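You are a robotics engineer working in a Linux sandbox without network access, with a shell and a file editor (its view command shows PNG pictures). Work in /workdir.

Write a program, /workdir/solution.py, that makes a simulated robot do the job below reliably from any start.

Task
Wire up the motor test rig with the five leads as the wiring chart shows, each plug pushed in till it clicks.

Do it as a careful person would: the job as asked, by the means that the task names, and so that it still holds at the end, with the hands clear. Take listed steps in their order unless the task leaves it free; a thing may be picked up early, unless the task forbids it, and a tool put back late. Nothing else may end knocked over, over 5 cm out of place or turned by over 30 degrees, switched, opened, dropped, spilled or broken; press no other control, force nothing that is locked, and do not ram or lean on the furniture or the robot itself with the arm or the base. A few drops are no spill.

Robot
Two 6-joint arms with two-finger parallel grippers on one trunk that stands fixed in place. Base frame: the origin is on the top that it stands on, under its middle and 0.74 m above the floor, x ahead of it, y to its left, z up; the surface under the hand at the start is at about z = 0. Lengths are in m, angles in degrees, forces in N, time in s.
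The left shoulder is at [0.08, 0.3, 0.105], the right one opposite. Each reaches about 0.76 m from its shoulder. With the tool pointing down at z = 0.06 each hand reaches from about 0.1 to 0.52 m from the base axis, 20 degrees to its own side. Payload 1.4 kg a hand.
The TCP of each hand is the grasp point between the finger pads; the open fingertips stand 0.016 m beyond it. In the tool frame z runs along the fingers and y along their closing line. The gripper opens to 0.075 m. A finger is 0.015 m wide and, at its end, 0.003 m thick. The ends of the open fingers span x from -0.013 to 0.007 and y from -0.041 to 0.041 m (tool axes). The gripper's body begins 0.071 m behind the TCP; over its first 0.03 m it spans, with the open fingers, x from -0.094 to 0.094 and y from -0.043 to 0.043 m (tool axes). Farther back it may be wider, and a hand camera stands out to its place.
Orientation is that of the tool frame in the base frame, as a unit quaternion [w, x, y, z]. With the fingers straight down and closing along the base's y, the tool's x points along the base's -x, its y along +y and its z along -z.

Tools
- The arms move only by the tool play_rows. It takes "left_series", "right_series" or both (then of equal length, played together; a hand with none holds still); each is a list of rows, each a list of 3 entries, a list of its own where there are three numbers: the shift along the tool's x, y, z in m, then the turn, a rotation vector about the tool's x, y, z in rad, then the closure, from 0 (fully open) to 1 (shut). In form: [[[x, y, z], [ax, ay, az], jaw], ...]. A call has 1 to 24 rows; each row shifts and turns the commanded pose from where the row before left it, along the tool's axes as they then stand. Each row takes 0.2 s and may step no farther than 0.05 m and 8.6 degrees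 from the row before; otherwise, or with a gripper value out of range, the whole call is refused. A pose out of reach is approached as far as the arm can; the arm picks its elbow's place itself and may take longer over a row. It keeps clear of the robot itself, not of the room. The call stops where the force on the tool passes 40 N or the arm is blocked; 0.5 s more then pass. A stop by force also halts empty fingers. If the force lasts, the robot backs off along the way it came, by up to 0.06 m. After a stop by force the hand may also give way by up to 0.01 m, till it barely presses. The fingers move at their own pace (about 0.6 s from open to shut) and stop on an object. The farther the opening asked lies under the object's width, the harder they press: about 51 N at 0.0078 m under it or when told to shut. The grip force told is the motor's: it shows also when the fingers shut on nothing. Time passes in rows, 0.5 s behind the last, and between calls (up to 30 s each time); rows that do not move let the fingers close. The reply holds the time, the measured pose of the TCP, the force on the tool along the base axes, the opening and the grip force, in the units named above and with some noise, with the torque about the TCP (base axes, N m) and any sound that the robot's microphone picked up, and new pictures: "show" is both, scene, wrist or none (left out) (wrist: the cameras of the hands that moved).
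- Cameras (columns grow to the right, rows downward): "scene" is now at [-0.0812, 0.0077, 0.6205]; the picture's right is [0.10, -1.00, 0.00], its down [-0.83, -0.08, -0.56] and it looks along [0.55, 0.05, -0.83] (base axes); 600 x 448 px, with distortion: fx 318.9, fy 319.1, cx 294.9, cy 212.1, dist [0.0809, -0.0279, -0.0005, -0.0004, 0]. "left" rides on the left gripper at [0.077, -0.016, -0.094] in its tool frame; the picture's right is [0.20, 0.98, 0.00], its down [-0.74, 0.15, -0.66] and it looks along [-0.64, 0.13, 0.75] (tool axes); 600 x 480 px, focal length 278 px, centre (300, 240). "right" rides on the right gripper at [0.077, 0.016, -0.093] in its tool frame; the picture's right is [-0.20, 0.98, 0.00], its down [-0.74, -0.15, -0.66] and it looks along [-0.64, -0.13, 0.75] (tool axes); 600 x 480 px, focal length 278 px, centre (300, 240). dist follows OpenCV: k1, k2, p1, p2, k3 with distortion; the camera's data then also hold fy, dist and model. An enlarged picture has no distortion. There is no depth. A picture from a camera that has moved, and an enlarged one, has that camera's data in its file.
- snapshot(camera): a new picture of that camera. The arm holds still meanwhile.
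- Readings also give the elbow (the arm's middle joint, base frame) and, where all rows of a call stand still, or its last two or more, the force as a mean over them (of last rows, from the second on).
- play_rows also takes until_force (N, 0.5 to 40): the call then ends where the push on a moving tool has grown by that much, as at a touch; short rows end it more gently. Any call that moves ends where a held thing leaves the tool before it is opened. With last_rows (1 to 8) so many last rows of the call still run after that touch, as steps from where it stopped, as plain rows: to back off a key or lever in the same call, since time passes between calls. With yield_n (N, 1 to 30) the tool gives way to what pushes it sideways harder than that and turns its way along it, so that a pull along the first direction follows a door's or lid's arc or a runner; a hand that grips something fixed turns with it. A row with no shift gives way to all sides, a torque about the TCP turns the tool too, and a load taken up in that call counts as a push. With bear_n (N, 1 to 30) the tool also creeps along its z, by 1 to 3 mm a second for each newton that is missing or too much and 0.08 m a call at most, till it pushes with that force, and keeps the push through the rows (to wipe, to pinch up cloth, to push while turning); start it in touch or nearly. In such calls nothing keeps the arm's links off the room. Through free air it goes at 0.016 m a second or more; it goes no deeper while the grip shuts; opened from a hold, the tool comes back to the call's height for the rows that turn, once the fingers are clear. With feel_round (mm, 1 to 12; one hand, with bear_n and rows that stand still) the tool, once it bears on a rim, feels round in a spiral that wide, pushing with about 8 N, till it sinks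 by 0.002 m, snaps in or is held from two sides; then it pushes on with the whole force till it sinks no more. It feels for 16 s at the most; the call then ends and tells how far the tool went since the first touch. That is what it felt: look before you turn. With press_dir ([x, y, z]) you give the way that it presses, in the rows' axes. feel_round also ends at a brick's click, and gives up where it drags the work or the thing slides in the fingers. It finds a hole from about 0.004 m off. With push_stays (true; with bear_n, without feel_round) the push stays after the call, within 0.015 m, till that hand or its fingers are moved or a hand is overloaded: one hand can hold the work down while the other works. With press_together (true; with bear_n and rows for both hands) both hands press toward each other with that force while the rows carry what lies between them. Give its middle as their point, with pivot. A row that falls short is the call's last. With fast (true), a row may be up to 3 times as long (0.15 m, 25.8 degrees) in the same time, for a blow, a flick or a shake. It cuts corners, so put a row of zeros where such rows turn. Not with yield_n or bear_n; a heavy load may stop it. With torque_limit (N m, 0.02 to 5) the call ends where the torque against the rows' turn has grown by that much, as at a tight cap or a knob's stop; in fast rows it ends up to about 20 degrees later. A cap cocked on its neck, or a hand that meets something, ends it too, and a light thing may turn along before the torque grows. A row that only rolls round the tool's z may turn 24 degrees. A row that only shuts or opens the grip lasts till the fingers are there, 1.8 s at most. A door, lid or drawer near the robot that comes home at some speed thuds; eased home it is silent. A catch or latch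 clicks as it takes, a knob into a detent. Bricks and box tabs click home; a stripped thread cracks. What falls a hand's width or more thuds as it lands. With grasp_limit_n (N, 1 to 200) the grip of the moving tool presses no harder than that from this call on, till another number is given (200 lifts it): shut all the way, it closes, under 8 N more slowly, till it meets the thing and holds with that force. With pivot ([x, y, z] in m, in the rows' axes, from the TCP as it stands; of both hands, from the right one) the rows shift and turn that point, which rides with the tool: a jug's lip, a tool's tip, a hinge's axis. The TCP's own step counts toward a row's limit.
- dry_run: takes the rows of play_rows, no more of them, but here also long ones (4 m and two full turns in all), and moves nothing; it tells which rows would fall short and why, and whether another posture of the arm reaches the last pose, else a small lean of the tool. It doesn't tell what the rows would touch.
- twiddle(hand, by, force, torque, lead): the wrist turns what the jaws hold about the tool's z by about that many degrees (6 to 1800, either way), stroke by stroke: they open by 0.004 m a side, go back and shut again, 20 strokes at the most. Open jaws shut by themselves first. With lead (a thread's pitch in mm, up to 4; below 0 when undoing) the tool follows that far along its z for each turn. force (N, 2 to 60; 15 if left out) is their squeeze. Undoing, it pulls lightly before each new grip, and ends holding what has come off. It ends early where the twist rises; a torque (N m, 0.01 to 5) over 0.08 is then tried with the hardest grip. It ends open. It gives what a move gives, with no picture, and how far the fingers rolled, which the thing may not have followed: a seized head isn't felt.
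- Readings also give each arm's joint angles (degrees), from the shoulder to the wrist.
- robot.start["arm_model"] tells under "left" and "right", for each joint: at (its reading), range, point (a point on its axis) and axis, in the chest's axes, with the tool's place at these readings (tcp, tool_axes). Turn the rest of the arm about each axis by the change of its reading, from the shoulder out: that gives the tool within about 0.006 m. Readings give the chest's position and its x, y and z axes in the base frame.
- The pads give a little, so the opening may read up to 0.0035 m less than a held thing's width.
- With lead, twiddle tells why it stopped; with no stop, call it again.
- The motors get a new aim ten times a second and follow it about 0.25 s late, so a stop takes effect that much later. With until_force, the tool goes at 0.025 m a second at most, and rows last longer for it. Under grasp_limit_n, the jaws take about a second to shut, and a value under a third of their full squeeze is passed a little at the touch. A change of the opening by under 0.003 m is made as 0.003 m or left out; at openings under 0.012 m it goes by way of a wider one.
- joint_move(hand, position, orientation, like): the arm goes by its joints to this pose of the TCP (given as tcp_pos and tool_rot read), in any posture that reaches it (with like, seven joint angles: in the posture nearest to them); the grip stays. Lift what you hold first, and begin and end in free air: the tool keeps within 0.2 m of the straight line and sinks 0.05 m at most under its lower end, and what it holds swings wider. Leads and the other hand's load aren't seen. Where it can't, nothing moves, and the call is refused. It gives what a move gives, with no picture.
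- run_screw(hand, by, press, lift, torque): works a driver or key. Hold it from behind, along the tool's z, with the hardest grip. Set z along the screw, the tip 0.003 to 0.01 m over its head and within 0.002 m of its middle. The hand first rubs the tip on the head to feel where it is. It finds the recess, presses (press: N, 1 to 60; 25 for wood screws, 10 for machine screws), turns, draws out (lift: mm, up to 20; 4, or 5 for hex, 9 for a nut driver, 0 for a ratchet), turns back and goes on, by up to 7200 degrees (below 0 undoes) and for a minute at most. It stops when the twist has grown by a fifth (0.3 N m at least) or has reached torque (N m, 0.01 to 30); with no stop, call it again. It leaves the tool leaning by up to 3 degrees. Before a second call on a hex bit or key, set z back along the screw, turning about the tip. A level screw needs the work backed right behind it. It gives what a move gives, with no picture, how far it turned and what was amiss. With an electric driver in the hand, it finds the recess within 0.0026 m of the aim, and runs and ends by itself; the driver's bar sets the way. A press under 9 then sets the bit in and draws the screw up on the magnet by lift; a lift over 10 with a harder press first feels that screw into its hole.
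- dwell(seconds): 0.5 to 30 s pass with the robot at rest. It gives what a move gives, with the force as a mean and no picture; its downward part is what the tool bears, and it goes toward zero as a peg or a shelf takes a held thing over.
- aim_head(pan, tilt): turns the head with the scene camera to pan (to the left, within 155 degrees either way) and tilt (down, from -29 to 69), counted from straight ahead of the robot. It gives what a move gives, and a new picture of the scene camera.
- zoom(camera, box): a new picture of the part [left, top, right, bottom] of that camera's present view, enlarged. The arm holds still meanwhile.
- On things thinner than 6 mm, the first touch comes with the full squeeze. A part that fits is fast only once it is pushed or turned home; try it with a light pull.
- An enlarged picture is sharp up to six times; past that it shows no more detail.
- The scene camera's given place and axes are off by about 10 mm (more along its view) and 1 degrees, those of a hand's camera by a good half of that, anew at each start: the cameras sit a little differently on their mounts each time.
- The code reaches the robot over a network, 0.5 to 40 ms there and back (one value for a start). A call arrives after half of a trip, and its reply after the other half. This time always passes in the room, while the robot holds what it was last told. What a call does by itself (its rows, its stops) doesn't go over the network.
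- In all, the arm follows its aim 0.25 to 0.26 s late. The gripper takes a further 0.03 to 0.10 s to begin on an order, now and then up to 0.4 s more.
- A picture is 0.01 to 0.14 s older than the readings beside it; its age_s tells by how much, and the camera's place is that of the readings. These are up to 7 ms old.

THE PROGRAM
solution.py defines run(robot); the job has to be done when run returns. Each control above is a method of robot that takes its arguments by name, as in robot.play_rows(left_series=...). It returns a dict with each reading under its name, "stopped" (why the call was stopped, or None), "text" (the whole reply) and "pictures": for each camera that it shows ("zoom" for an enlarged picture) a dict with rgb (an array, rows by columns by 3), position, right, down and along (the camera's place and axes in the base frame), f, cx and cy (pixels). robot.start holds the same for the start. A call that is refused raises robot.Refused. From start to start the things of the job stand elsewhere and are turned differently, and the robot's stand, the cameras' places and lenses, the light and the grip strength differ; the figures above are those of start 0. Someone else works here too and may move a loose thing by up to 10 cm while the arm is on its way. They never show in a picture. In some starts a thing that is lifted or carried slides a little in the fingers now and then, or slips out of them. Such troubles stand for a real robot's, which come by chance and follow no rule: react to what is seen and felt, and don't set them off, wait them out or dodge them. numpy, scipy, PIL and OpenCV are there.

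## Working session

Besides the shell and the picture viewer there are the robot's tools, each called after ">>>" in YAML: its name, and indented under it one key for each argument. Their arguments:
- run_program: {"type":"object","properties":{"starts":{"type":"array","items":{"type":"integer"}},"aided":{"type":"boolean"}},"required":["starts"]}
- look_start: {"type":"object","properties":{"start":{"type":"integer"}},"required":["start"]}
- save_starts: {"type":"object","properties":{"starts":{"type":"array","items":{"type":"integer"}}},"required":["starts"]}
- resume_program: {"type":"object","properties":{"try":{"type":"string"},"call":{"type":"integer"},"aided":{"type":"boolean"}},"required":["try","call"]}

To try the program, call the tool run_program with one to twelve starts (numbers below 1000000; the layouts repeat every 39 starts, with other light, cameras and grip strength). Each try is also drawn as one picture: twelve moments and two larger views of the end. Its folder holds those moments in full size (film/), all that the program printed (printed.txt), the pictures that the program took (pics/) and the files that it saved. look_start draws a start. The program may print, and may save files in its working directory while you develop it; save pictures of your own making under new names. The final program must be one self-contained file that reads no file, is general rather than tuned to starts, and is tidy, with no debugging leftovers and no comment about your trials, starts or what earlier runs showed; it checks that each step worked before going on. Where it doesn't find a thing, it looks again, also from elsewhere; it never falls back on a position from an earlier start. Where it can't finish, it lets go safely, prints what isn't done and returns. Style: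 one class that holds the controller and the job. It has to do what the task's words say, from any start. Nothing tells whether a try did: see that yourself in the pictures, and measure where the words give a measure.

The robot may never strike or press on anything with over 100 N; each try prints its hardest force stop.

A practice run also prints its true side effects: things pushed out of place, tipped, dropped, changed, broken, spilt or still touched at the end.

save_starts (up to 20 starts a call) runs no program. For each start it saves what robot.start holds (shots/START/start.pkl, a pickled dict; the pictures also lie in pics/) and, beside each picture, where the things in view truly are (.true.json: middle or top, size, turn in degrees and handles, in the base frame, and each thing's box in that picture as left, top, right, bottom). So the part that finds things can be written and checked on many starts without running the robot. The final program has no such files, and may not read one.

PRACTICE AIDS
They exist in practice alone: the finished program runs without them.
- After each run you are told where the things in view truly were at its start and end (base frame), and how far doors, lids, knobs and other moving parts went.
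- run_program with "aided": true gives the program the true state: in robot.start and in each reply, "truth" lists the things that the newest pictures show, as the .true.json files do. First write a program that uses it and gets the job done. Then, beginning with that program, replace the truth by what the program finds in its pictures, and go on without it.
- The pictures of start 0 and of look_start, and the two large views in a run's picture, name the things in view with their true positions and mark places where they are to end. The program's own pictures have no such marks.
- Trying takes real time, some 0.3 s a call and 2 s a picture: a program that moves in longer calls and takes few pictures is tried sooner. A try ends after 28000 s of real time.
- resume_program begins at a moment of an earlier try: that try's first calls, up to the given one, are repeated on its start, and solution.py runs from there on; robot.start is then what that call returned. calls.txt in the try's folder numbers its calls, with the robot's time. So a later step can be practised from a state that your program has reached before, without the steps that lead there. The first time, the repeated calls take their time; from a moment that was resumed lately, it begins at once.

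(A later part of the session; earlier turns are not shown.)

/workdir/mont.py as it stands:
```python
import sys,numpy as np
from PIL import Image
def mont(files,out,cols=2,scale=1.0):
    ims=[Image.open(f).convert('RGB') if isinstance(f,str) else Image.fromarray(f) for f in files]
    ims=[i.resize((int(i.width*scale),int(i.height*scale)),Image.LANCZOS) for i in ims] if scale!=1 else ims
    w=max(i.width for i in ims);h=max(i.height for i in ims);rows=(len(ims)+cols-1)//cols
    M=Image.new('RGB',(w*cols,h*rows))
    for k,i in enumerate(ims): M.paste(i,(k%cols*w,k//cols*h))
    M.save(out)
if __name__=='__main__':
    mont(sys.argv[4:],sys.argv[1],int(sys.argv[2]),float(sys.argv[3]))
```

>>> run_program:
  starts: [0,1,2,3,4,11,15,20,24,25,28,32]
  aided: true

```text
start 0: the simulator could not run this start; take another

start 1: the program ran to its end; ended at 53 s after 57 calls; force stops 0; side effects: none; picture: runs/041_start1/film.png
truly, at the start (base frame, m): yellow lead middle [0.225, 0.19, 0.003]; yellow plug middle [0.319, 0.222, 0.006], turned -87.0 degrees; yellow plug middle [0.322, 0.17, 0.006], turned -87.0 degrees; orange lead middle [0.211, 0.052, 0.003]; orange plug middle [0.297, 0.102, 0.006], turned -75.0 degrees; orange plug middle [0.311, 0.052, 0.006], turned -75.0 degrees; white lead middle [0.257, -0.088, 0.003]; white plug middle [0.345, -0.042, 0.005], turned -78.0 degrees; white plug middle [0.357, -0.092, 0.005], turned -78.0 degrees; blue lead middle [0.228, -0.12, 0.004]; blue plug middle [0.324, -0.136, 0.006], turned -111.0 degrees; blue plug middle [0.309, -0.18, 0.006], turned -112.0 degrees; red lead middle [0.307, -0.349, 0.003]; red plug middle [0.382, -0.283, 0.006], turned -64.0 degrees; red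 plug middle [0.405, -0.33, 0.006], turned -64.0 degrees; scrap tray middle [0.357, -0.47, 0.015], turned -90.0 degrees
truly, at the end (base frame, m): yellow lead middle [0.225, 0.19, 0.003]; yellow plug middle [0.319, 0.222, 0.006], turned -87.0 degrees; yellow plug middle [0.322, 0.17, 0.006], turned -87.0 degrees; orange lead middle [0.211, 0.052, 0.003]; orange plug middle [0.297, 0.102, 0.006], turned -75.0 degrees; orange plug middle [0.311, 0.052, 0.006], turned -75.0 degrees; white lead middle [0.257, -0.088, 0.003]; white plug middle [0.345, -0.042, 0.005], turned -78.0 degrees; white plug middle [0.357, -0.092, 0.005], turned -78.0 degrees; blue lead middle [0.228, -0.12, 0.004]; blue plug middle [0.324, -0.136, 0.006], turned -111.0 degrees; blue plug middle [0.309, -0.18, 0.006], turned -112.0 degrees; red lead middle [0.307, -0.349, 0.003]; red plug middle [0.382, -0.283, 0.006], turned -64.0 degrees; scrap tray middle [0.357, -0.47, 0.015], turned -90.0 degrees; wiring chart middle [0.59, -0.102, 0.133], turned -95.0 degrees
seated 0 calls 57 setbacks 0

start 2: the simulator could not run this start; take another

start 3: the simulator could not run this start; take another

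start 4: the program ran to its end; ended at 787 s after 715 calls; force stops 0; side effects: none; picture: runs/041_start4/film.png
truly, at the start (base frame, m): yellow lead middle [0.207, 0.261, 0.003]; yellow plug middle [0.285, 0.323, 0.006], turned -67.0 degrees; yellow plug middle [0.306, 0.275, 0.006], turned -67.0 degrees; orange lead middle [0.229, 0.156, 0.003]; orange plug middle [0.328, 0.164, 0.006], turned -100.0 degrees; orange plug middle [0.319, 0.113, 0.006], turned -100.0 degrees; white lead middle [0.261, 0.009, 0.004]; white plug middle [0.336, 0.066, 0.005], turned -72.0 degrees; white plug middle [0.367, 0.016, 0.005], turned -77.0 degrees; blue lead middle [0.266, -0.024, 0.004]; blue plug middle [0.369, -0.055, 0.006], turned -115.0 degrees; blue plug middle [0.331, -0.084, 0.006], turned -113.0 degrees; red lead middle [0.207, -0.157, 0.003]; red plug middle [0.307, -0.158, 0.006], turned -106.0 degrees; red plug middle [0.293, -0.208, 0.006], turned -106.0 degrees; scrap tray middle [0.357, -0.37, 0.015], turned -90.0 degrees
truly, at the end (base frame, m): yellow lead middle [0.29, 0.234, 0.018]; yellow plug middle [0.384, 0.285, 0.036], turned -90.0 degrees; yellow plug middle [0.384, 0.182, 0.036], turned -90.0 degrees; orange lead middle [0.311, -0.01, 0.023]; orange plug middle [0.384, -0.121, 0.036], turned -93.0 degrees; orange plug middle [0.382, 0.092, 0.036], turned -88.0 degrees; white lead middle [0.29, 0.01, 0.016]; white plug middle [0.384, 0.06, 0.036], turned -90.0 degrees; white plug middle [0.384, -0.032, 0.036], turned -90.0 degrees; blue lead middle [0.309, 0.032, 0.021]; blue plug middle [0.384, 0.149, 0.036], turned -89.0 degrees; blue plug middle [0.384, -0.066, 0.036], turned -90.0 degrees; red lead middle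 [0.31, 0.011, 0.036]; red plug middle [0.384, -0.094, 0.036], turned -90.0 degrees; red plug middle [0.384, 0.121, 0.036], turned -90.0 degrees; wheel nut middle [0.347, -0.55, 0.094], turned -90.0 degrees
seated 10 calls 715 setbacks 5

start 11: the program ran to its end; ended at 525 s after 450 calls; force stops 0; side effects: none; picture: runs/041_start11/film.png
truly, at the start (base frame, m): yellow lead middle [0.253, 0.214, 0.003]; yellow plug middle [0.335, 0.27, 0.006], turned -71.0 degrees; yellow plug middle [0.352, 0.221, 0.006], turned -71.0 degrees; orange lead middle [0.212, 0.072, 0.004]; orange plug middle [0.311, 0.057, 0.006], turned -114.0 degrees; orange plug middle [0.288, 0.008, 0.006], turned -115.0 degrees; white lead middle [0.246, -0.007, 0.003]; white plug middle [0.343, 0.019, 0.005], turned -91.0 degrees; white plug middle [0.343, -0.033, 0.005], turned -90.0 degrees; blue lead middle [0.19, -0.093, 0.003]; blue plug middle [0.287, -0.066, 0.006], turned -90.0 degrees; blue plug middle [0.287, -0.118, 0.006], turned -90.0 degrees; red lead middle [0.26, -0.231, 0.003]; red plug middle [0.352, -0.193, 0.006], turned -83.0 degrees; red plug middle [0.359, -0.245, 0.006], turned -83.0 degrees; scrap tray middle [0.357, -0.42, 0.015], turned -90.0 degrees
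truly, at the end (base frame, m): yellow lead middle [0.29, 0.183, 0.018]; yellow plug middle [0.384, 0.235, 0.036], turned -90.0 degrees; yellow plug middle [0.384, 0.132, 0.036], turned -90.0 degrees; orange lead middle [0.309, -0.053, 0.024]; orange plug middle [0.384, 0.043, 0.036], turned -90.0 degrees; orange plug middle [0.383, -0.171, 0.036], turned -94.0 degrees; white lead middle [0.29, -0.033, 0.017]; white plug middle [0.384, 0.01, 0.036], turned -90.0 degrees; white plug middle [0.384, -0.082, 0.036], turned -90.0 degrees; blue lead middle [0.306, -0.017, 0.022]; blue plug middle [0.384, 0.099, 0.036], turned -90.0 degrees; blue plug middle [0.384, -0.116, 0.036], turned -90.0 degrees; red lead middle [0.309, -0.041, 0.032]; red plug middle [0.384, -0.144, 0.036], turned -90.0 degrees; red plug middle [0.384, 0.071, 0.036], turned -90.0 degrees; wheel nut middle [0.347, -0.6, 0.094], turned -90.0 degrees
seated 10 calls 450 setbacks 1

start 15: the program ran to its end; ended at 516 s after 432 calls; force stops 0; side effects: none; picture: runs/041_start15/film.png
truly, at the start (base frame, m): yellow lead middle [0.244, 0.207, 0.003]; yellow plug middle [0.307, 0.284, 0.006], turned -54.0 degrees; yellow plug middle [0.337, 0.242, 0.006], turned -54.0 degrees; orange lead middle [0.221, 0.112, 0.003]; orange plug middle [0.321, 0.119, 0.006], turned -100.0 degrees; orange plug middle [0.311, 0.068, 0.006], turned -100.0 degrees; white lead middle [0.236, 0.006, 0.004]; white plug middle [0.337, 0.02, 0.005], turned -114.0 degrees; white plug middle [0.315, -0.028, 0.005], turned -114.0 degrees; blue lead middle [0.148, -0.028, 0.004]; blue plug middle [0.245, -0.002, 0.006], turned -90.0 degrees; blue plug middle [0.245, -0.055, 0.006], turned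 -90.0 degrees; red lead middle [0.177, -0.165, 0.003]; red plug middle [0.261, -0.11, 0.006], turned -72.0 degrees; red plug middle [0.277, -0.16, 0.006], turned -72.0 degrees; scrap tray middle [0.357, -0.42, 0.015], turned -90.0 degrees
truly, at the end (base frame, m): yellow lead middle [0.29, 0.184, 0.019]; yellow plug middle [0.384, 0.235, 0.036], turned -90.0 degrees; yellow plug middle [0.384, 0.132, 0.036], turned -90.0 degrees; orange lead middle [0.313, -0.054, 0.028]; orange plug middle [0.383, -0.171, 0.036], turned -95.0 degrees; orange plug middle [0.384, 0.043, 0.036], turned -90.0 degrees; white lead middle [0.306, -0.051, 0.029]; white plug middle [0.384, 0.01, 0.036], turned -90.0 degrees; white plug middle [0.384, -0.082, 0.036], turned -90.0 degrees; blue lead middle [0.305, -0.007, 0.018]; blue plug middle [0.384, 0.099, 0.036], turned -90.0 degrees; blue plug middle [0.384, -0.116, 0.036], turned -91.0 degrees; red lead middle [0.305, -0.044, 0.023]; red plug middle [0.384, 0.071, 0.036], turned -90.0 degrees; red plug middle [0.384, -0.144, 0.036], turned -91.0 degrees; wheel nut middle [0.347, -0.6, 0.094], turned -90.0 degrees
seated 10 calls 432 setbacks 0

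start 20: the program ran to its end; ended at 783 s after 691 calls; force stops 0; side effects: none; picture: runs/041_start20/film.png
truly, at the start (base frame, m): yellow lead middle [0.188, 0.093, 0.003]; yellow plug middle [0.282, 0.126, 0.006], turned -86.0 degrees; yellow plug middle [0.286, 0.074, 0.006], turned -86.0 degrees; orange lead middle [0.259, 0.083, 0.004]; orange plug middle [0.358, 0.112, 0.006], turned -97.0 degrees; orange plug middle [0.351, 0.06, 0.006], turned -97.0 degrees; white lead middle [0.215, -0.054, 0.003]; white plug middle [0.315, -0.043, 0.005], turned -99.0 degrees; white plug middle [0.307, -0.094, 0.005], turned -99.0 degrees; blue lead middle [0.248, -0.18, 0.003]; blue plug middle [0.345, -0.157, 0.006], turned -91.0 degrees; blue plug middle [0.344, -0.208, 0.006], turned -91.0 degrees; red lead middle [0.218, -0.305, 0.003]; red plug middle [0.312, -0.269, 0.006], turned -85.0 degrees; red plug middle [0.317, -0.321, 0.006], turned -85.0 degrees; scrap tray middle [0.357, -0.47, 0.015], turned -90.0 degrees
truly, at the end (base frame, m): yellow lead middle [0.29, 0.134, 0.018]; yellow plug middle [0.384, 0.185, 0.036], turned -90.0 degrees; yellow plug middle [0.384, 0.082, 0.036], turned -90.0 degrees; orange lead middle [0.337, -0.101, 0.036]; orange plug middle [0.383, -0.221, 0.036], turned -95.0 degrees; orange plug middle [0.383, -0.009, 0.036], turned -83.0 degrees; white lead middle [0.292, -0.108, 0.024]; white plug middle [0.379, -0.105, 0.012], turned -125.0 degrees; white plug middle [0.384, -0.132, 0.036], turned -90.0 degrees; blue lead middle [0.324, -0.073, 0.032]; blue plug middle [0.384, -0.166, 0.036], turned -90.0 degrees; blue plug middle [0.383, 0.047, 0.036], turned -82.0 degrees; red lead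 middle [0.312, -0.088, 0.036]; red plug middle [0.384, -0.194, 0.036], turned -91.0 degrees; red plug middle [0.384, 0.021, 0.036], turned -89.0 degrees; scrap tray middle [0.357, -0.47, 0.015], turned -90.0 degrees
seated 9 calls 691 setbacks 8

start 24: the program ran to its end; ended at 417 s after 362 calls; force stops 0; side effects: none; picture: runs/041_start24/film.png
truly, at the start (base frame, m): yellow lead middle [0.196, 0.209, 0.003]; yellow plug middle [0.293, 0.23, 0.006], turned -93.0 degrees; yellow plug middle [0.291, 0.178, 0.006], turned -93.0 degrees; orange lead middle [0.27, 0.149, 0.003]; orange plug middle [0.36, 0.193, 0.006], turned -110.0 degrees; orange plug middle [0.342, 0.145, 0.006], turned -110.0 degrees; white lead middle [0.259, -0.006, 0.003]; white plug middle [0.356, 0.015, 0.005], turned -90.0 degrees; white plug middle [0.356, -0.037, 0.005], turned -90.0 degrees; blue lead middle [0.165, -0.057, 0.003]; blue plug middle [0.265, -0.05, 0.006], turned -101.0 degrees; blue plug middle [0.255, -0.101, 0.006], turned -101.0 degrees; red lead middle [0.197, -0.17, 0.003]; red plug middle [0.297, -0.17, 0.006], turned -105.0 degrees; red plug middle [0.284, -0.22, 0.006], turned -105.0 degrees; scrap tray middle [0.357, -0.42, 0.015], turned -90.0 degrees
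truly, at the end (base frame, m): yellow lead middle [0.29, 0.184, 0.018]; yellow plug middle [0.384, 0.235, 0.036], turned -90.0 degrees; yellow plug middle [0.384, 0.132, 0.036], turned -90.0 degrees; orange lead middle [0.319, -0.069, 0.022]; orange plug middle [0.384, -0.172, 0.036], turned -92.0 degrees; orange plug middle [0.384, 0.043, 0.036], turned -90.0 degrees; white lead middle [0.291, -0.027, 0.017]; white plug middle [0.384, 0.01, 0.036], turned -90.0 degrees; white plug middle [0.384, -0.082, 0.036], turned -90.0 degrees; blue lead middle [0.304, -0.008, 0.021]; blue plug middle [0.384, 0.099, 0.036], turned -90.0 degrees; blue plug middle [0.384, -0.116, 0.036], turned -90.0 degrees; red lead middle [0.32, -0.042, 0.031]; red plug middle [0.384, -0.144, 0.036], turned -90.0 degrees; red plug middle [0.384, 0.071, 0.036], turned -90.0 degrees; wheel nut middle [0.347, -0.6, 0.094], turned -90.0 degrees
seated 10 calls 362 setbacks 1

start 25: the program ran to its end; ended at 481 s after 435 calls; force stops 0; side effects: none; picture: runs/041_start25/film.png
truly, at the start (base frame, m): yellow lead middle [0.227, 0.316, 0.003]; yellow plug middle [0.307, 0.376, 0.006], turned -68.0 degrees; yellow plug middle [0.327, 0.327, 0.006], turned -68.0 degrees; orange lead middle [0.208, 0.175, 0.003]; orange plug middle [0.299, 0.214, 0.006], turned -82.0 degrees; orange plug middle [0.307, 0.163, 0.006], turned -82.0 degrees; white lead middle [0.262, 0.126, 0.006]; white plug middle [0.359, 0.157, 0.005], turned -91.0 degrees; white plug middle [0.358, 0.105, 0.005], turned -91.0 degrees; blue lead middle [0.168, 0.055, 0.003]; blue plug middle [0.263, 0.026, 0.006], turned -122.0 degrees; blue plug middle [0.236, -0.018, 0.006], turned -122.0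 degrees; red lead middle [0.223, -0.099, 0.003]; red plug middle [0.322, -0.089, 0.006], turned -99.0 degrees; red plug middle [0.314, -0.14, 0.006], turned -99.0 degrees; scrap tray middle [0.357, -0.32, 0.015], turned -90.0 degrees
truly, at the end (base frame, m): yellow lead middle [0.29, 0.284, 0.018]; yellow plug middle [0.384, 0.335, 0.036], turned -90.0 degrees; yellow plug middle [0.384, 0.232, 0.036], turned -90.0 degrees; orange lead middle [0.288, 0.123, 0.013]; orange plug middle [0.382, 0.143, 0.037], turned -88.0 degrees; orange plug middle [0.366, 0.152, 0.006], turned -52.0 degrees; white lead middle [0.29, 0.057, 0.017]; white plug middle [0.384, 0.11, 0.035], turned -90.0 degrees; white plug middle [0.384, 0.018, 0.036], turned -90.0 degrees; blue lead middle [0.303, 0.092, 0.023]; blue plug middle [0.384, 0.199, 0.036], turned -89.0 degrees; blue plug middle [0.384, -0.016, 0.036], turned -90.0 degrees; red lead middle [0.31, 0.063, 0.034]; red plug middle [0.384, -0.044, 0.036], turned -91.0 degrees; red plug middle [0.384, 0.171, 0.036], turned -89.0 degrees; wheel nut middle [0.347, -0.5, 0.094], turned -90.0 degrees
seated 9 calls 435 setbacks 8

start 28: the program ran to its end; ended at 543 s after 451 calls; force stops 0; side effects: none; picture: runs/041_start28/film.png
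truly, at the start (base frame, m): yellow lead middle [0.189, 0.252, 0.003]; yellow plug middle [0.287, 0.233, 0.006], turned -116.0 degrees; yellow plug middle [0.264, 0.187, 0.006], turned -116.0 degrees; orange lead middle [0.235, 0.117, 0.003]; orange plug middle [0.334, 0.128, 0.006], turned -98.0 degrees; orange plug middle [0.327, 0.077, 0.006], turned -98.0 degrees; white lead middle [0.221, -0.008, 0.026]; white plug middle [0.312, 0.033, 0.008], turned 19.0 degrees; white plug middle [0.311, -0.031, 0.01], turned -13.0 degrees; blue lead middle [0.233, -0.062, 0.003]; blue plug middle [0.334, -0.096, 0.006], turned -119.0 degrees; blue plug middle [0.294, -0.135, 0.006], turned -122.0 degrees; red lead middle [0.169, -0.15, 0.003]; red plug middle [0.265, -0.175, 0.006], turned -120.0 degrees; red plug middle [0.239, -0.22, 0.006], turned -120.0 degrees; scrap tray middle [0.357, -0.42, 0.015], turned -90.0 degrees
truly, at the end (base frame, m): yellow lead middle [0.319, 0.133, 0.037]; yellow plug middle [0.384, 0.234, 0.036], turned -88.0 degrees; yellow plug middle [0.383, 0.131, 0.036], turned -84.0 degrees; orange lead middle [0.33, -0.04, 0.042]; orange plug middle [0.384, -0.171, 0.036], turned -93.0 degrees; orange plug middle [0.384, 0.043, 0.036], turned -90.0 degrees; white lead middle [0.303, -0.041, 0.021]; white plug middle [0.384, 0.01, 0.036], turned 90.0 degrees; white plug middle [0.384, -0.082, 0.036], turned 90.0 degrees; blue lead middle [0.303, -0.008, 0.024]; blue plug middle [0.384, 0.099, 0.036], turned -90.0 degrees; blue plug middle [0.384, -0.116, 0.036], turned -91.0 degrees; red lead middle [0.31, -0.038, 0.027]; red plug middle [0.384, -0.144, 0.036], turned -91.0 degrees; red plug middle [0.384, 0.071, 0.036], turned -90.0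 degrees; wheel nut middle [0.347, -0.6, 0.094], turned -90.0 degrees
seated 10 calls 451 setbacks 0

start 32: the program ran to its end; ended at 447 s after 389 calls; force stops 0; side effects: none; picture: runs/041_start32/film.png
truly, at the start (base frame, m): yellow lead middle [0.173, 0.285, 0.003]; yellow plug middle [0.26, 0.333, 0.006], turned -76.0 degrees; yellow plug middle [0.273, 0.283, 0.006], turned -76.0 degrees; orange lead middle [0.26, 0.252, 0.003]; orange plug middle [0.355, 0.293, 0.006], turned -107.0 degrees; orange plug middle [0.34, 0.243, 0.006], turned -107.0 degrees; white lead middle [0.211, 0.092, 0.004]; white plug middle [0.298, 0.133, 0.005], turned -71.0 degrees; white plug middle [0.314, 0.083, 0.005], turned -71.0 degrees; blue lead middle [0.156, 0.09, 0.003]; blue plug middle [0.256, 0.095, 0.006], turned -102.0 degrees; blue plug middle [0.245, 0.044, 0.006], turned -102.0 degrees; red lead middle [0.254, -0.187, 0.003]; red plug middle [0.342, -0.14, 0.006], turned -78.0 degrees; red plug middle [0.354, -0.191, 0.006], turned -78.0 degrees; scrap tray middle [0.357, -0.32, 0.015], turned -90.0 degrees
truly, at the end (base frame, m): yellow lead middle [0.29, 0.284, 0.018]; yellow plug middle [0.384, 0.335, 0.036], turned -90.0 degrees; yellow plug middle [0.384, 0.232, 0.036], turned -90.0 degrees; orange lead middle [0.321, 0.031, 0.023]; orange plug middle [0.384, -0.072, 0.036], turned -90.0 degrees; orange plug middle [0.384, 0.143, 0.036], turned -89.0 degrees; white lead middle [0.291, 0.077, 0.017]; white plug middle [0.384, 0.11, 0.036], turned -90.0 degrees; white plug middle [0.384, 0.018, 0.036], turned -90.0 degrees; blue lead middle [0.304, 0.091, 0.02]; blue plug middle [0.384, 0.199, 0.036], turned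 -90.0 degrees; blue plug middle [0.384, -0.016, 0.036], turned -90.0 degrees; red lead middle [0.308, 0.06, 0.029]; red plug middle [0.384, -0.044, 0.036], turned -90.0 degrees; red plug middle [0.384, 0.171, 0.036], turned -89.0 degrees; wheel nut middle [0.347, -0.5, 0.094], turned -90.0 degrees
seated 10 calls 389 setbacks 0
```

```bash
cd /workdir; grep -E "PRINT|mount|scene rig" runs/041_start1/dev.txt | cut -c1-150; for s in 4 11 15 20 24 25 28 32; do echo == $s; grep -E "FETCH|PRINT|LAY|heard: [^s]|PLUG IN.*flip" runs/041_start$s/dev.txt | sed 's/ grip -24 1 30//; s/FETCH //; s/the //g; s/^ *//' | cut -c1-70 | tr '\n' '|'; echo; done; python3 mont.py m.png 2 1 $(for s in 4 15 20 25 28 11; do ls runs/041_start$s/dbg/*top.jpg | tail -1; done)
```

```text
   5 mount left [ 86.3 -22.5 -96.4] [ 0.1  0.  -0.5]
  19 PRINT the right camera does not show the fingers
  24 mount left [ 86.1 -22.5 -96. ] [-0. -0.  0.]
  38 PRINT the right camera does not show the fingers
  43 mount left [ 86.5 -22.4 -96.5] [-0. -0.  0.]
  57 PRINT the right camera does not show the fingers
  57 PRINT not plugged in: supply OUTPUT, tester POWER, tester A, tester B, tester C, tester SENSOR, motor SENSOR, motor A, motor B, motor C
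== 4
30 left orange (-64,-9,-10°) to tester C|61 left orange (-48,51,21°) to motor C|71 PLUG IN left motor C flip|94 right blue (-52,-208,-22°) grip -50 1 30 to motor A|107 LAY right (-72,-264,-52°)|116 right blue (-79,-265,-53°) to motor A|171 left blue (-16,-179,-25°) grip -50 1 30 to tester A|183 LAY left (-88,-16,53°)|192 right blue (-67,-25,76°) grip -68 1 30 to tester A|194 PRINT blue plug is not where it was|200 left blue (-67,-25,76°) grip -24 1 0 to tester A|209 PRINT fingers did not close on blue plug|217 left blue (-82,-20,84°) grip -2 -1 30 to tester A|243 LAY left (-112,-16,59°)|253 right blue (-109,-11,93°) to tester A|305 LAY right (-88,8,57°)|314 left blue (-83,4,83°) grip -24 1 0 to tester A|328 LAY left (-88,8,57°)|337 right blue (-85,10,87°) grip -13 1 30 to tester A|386 LAY right (-56,-80,34°)|395 left blue (-60,-77,31°) to tester A|426 right white (-17,-102,12°) to motor SENSOR|442 PRINT white plug sits too far back in fingers|446 LAY right (-48,-120,0°)|455 left white (-50,-122,7°) to motor SENSOR|486 left white (-40,-55,11°) to tester SENSOR|495 PRINT white plug is not seen between fingers|497 LAY left (-48,-104,16°)|506 right white (-37,-89,8°) to tester SENSOR|565 right red (-76,-281,-16°) to motor B|598 right red (-88,-337,-47°) to tester B|606 PLUG IN right tester B flip|629 left yellow (-79,158,24°) to tester POWER|662 left yellow (-98,208,55°) to supply OUTPUT|669 PRINT fingers did not close on yellow plug|677 left yellow (-102,218,61°) to supply OUTPUT|
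== 11
30 right blue (-96,-189,0°) to motor A|61 right white (-41,-104,-2°) to motor SENSOR|92 left white (-40,-50,4°) to tester SENSOR|133 left orange (-73,-18,-22°) to tester C|166 right orange (-124,-116,-59°) grip -24 1 15 to motor C|176 LAY right (-48,-104,-24°)|184 right blue (-92,-102,47°) to tester A|192 PRINT right arm was stopped: stopped in row 6 (right hand): held t|201 right orange (-46,-98,-22°) to motor C|235 left blue (-72,-95,44°) to tester A|268 right red (-31,-263,6°) grip -50 1 30 to motor B|278 LAY right (-64,-256,26°)|287 right red (-63,-252,30°) to motor B|334 right red (-27,-317,-20°) to tester B|342 PLUG IN right tester B flip|365 left yellow (-31,153,18°) to tester POWER|404 left yellow (-50,203,38°) to supply OUTPUT|
== 15
30 left blue (-137,-73,0°) to tester A|61 left blue (-160,-145,-66°) to motor A|92 left white (-9,-57,-7°) to tester SENSOR|131 right white (-11,-90,1°) grip -50 1 30 to motor SENSOR|142 LAY right (-48,-128,-22°)|151 left white (-57,-140,-39°) to motor SENSOR|182 left orange (-72,-4,-10°) grip -50 1 30 to tester C|192 LAY left (-104,8,-24°)|201 left orange (-104,6,-19°) to tester C|232 right orange (-62,59,29°) to motor C|240 PLUG IN right motor C flip|263 right red (-106,-229,18°) to motor B|294 right red (-122,-164,58°) grip -50 1 30 to tester B|307 LAY right (-48,-104,34°)|316 left red (-40,-109,33°) to tester B|347 left yellow (-48,176,35°) to tester POWER|378 left yellow (-78,219,51°) to supply OUTPUT|
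== 20
30 right white (-77,-117,-9°) to motor SENSOR|61 right white (-63,-58,32°) to tester SENSOR|92 right blue (-38,-178,-2°) to motor A|123 right blue (-30,-235,-2°) to tester A|131 PLUG IN right tester A flip|154 left orange (-25,89,-7°) to tester C|162 PLUG IN left tester C flip|193 right orange (-58,20,54°) grip -68 1 30 to motor C|205 LAY right (-48,88,35°)|214 left orange (-19,48,59°) grip -56 -1 0 to motor C|222    # ['heard: pop']|283 LAY left (-48,88,35°)|293 left orange (-48,79,26°) to tester C|301 PLUG IN left tester C flip|324 right orange (-9,-42,9°) grip -50 1 30 to motor C|336 LAY right (-48,-112,-27°)|344 right red (-71,-290,6°) to motor B|409 right red (-67,-345,-42°) to tester B|417 PLUG IN right tester B flip|449 right orange (-36,-99,-44°) to motor C|454    # ['heard: pop']|488 left yellow (-101,106,4°) to supply OUTPUT|519 left yellow (-91,43,-50°) to tester POWER|577 PRINT a white plug is not in sight|589 right white (-23,-109,129°) grip -2 -1 30 to tester SENSOR|598 PRINT fingers did not close on white plug|618 PRINT no arm can take a white plug|632 PRINT no arm can take a white plug|643 PRINT no arm can take a white plug|654 PRINT no arm can take a white plug|677 PRINT a white plug is not in sight|688 PRINT no arm can take a white plug|691 PRINT not plugged in: tester SENSOR|
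== 24
30 left white (-27,-57,0°) to tester SENSOR|63 right white (-27,-108,-0°) to motor SENSOR|94 right blue (-128,-174,-11°) to motor A|125 right blue (-100,-87,52°) to tester A|156 right red (-86,-243,-15°) to motor B|187 right red (-90,-311,-44°) to tester B|195 PLUG IN right tester B flip|196 PRINT red plug is not seen between fingers|199 LAY right (-48,-256,-14°)|208 left red (-42,-261,-14°) to tester B|216 PLUG IN left tester B flip|239 left orange (-43,70,-21°) to tester C|270 right orange (-71,69,25°) to motor C|278 PLUG IN right motor C flip|301 left yellow (-91,159,-2°) to supply OUTPUT|332 left yellow (-77,84,-38°) to tester POWER|
== 25
30 right blue (-147,-194,-31°) to motor A|63 left blue (-74,-99,38°) to tester A|94 left white (-26,-66,-1°) to motor SENSOR|125 left white (-26,-11,24°) to tester SENSOR|156 right red (-61,-261,-9°) to motor B|189 left red (-66,-318,-35°) to tester B|197 PLUG IN left tester B flip|220 left yellow (-57,160,23°) to tester POWER|251 left yellow (-76,210,48°) to supply OUTPUT|307 left orange (-84,35,7°) to tester C|315 PLUG IN left tester C flip|350 left orange (-44,-4,47°) grip -68 1 30 to motor C|352 PRINT orange plug is not where it was|365 right orange (-32,-18,53°) grip -50 1 15 to motor C|369 PRINT orange plug is not where it was|375 left orange (-28,-10,42°) grip -38 -1 0 to motor C|386 LAY left False|397 PRINT no arm can take a orange plug|404 PRINT no arm can take a orange plug|411 PRINT no arm can take a orange plug|418 PRINT no arm can take a orange plug|425 PRINT no arm can take a orange plug|432 PRINT no arm can take a orange plug|435 PRINT not plugged in: motor C|
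== 28
30 right blue (-90,-211,-32°) to motor A|69 left blue (-25,-161,-10°) grip -50 1 30 to tester A|81 LAY left (-48,-144,14°)|90 right blue (-41,-142,9°) to tester A|129 right white (-72,-93,-27°) to motor SENSOR|160 right white (-93,-59,89° EDGE) to tester SENSOR|191 right red (-118,-252,-26°) to motor B|230 right red (-137,-322,-68°) to tester B|238 PLUG IN right tester B flip|262 left yellow (-97,159,-26°) to supply OUTPUT|303 left yellow (-106,77,-48°) to tester POWER|346 left orange (-55,5,-8°) grip -68 1 30 to tester C|358 LAY left (-96,16,-23°)|367 right orange (-98,5,-29°) to tester C|398 right orange (-49,59,21°) grip -68 1 30 to motor C|410 LAY right (-72,120,46°)|419 right orange (-49,80,13°) to motor C|429 PLUG IN right motor C flip|
== 32
30 left white (-86,-35,19°) to tester SENSOR|61 left white (-48,-106,-3°) to motor SENSOR|100 left blue (-138,-128,-11°) to motor A|141 left blue (-122,-60,64°) grip -24 1 0 to tester A|151 LAY left (-80,-80,38°)|160 left blue (-81,-80,43°) to tester A|193 left orange (-44,70,-17°) to tester C|224 left orange (-70,85,30°) to motor C|232 PLUG IN left motor C flip|255 right red (-41,-309,13°) to motor B|286 left red (-35,-361,-35°) to tester B|294 PLUG IN left tester B flip|318 left yellow (-111,115,14°) to tester POWER|349 left yellow (-117,176,62°) to supply OUTPUT|
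```

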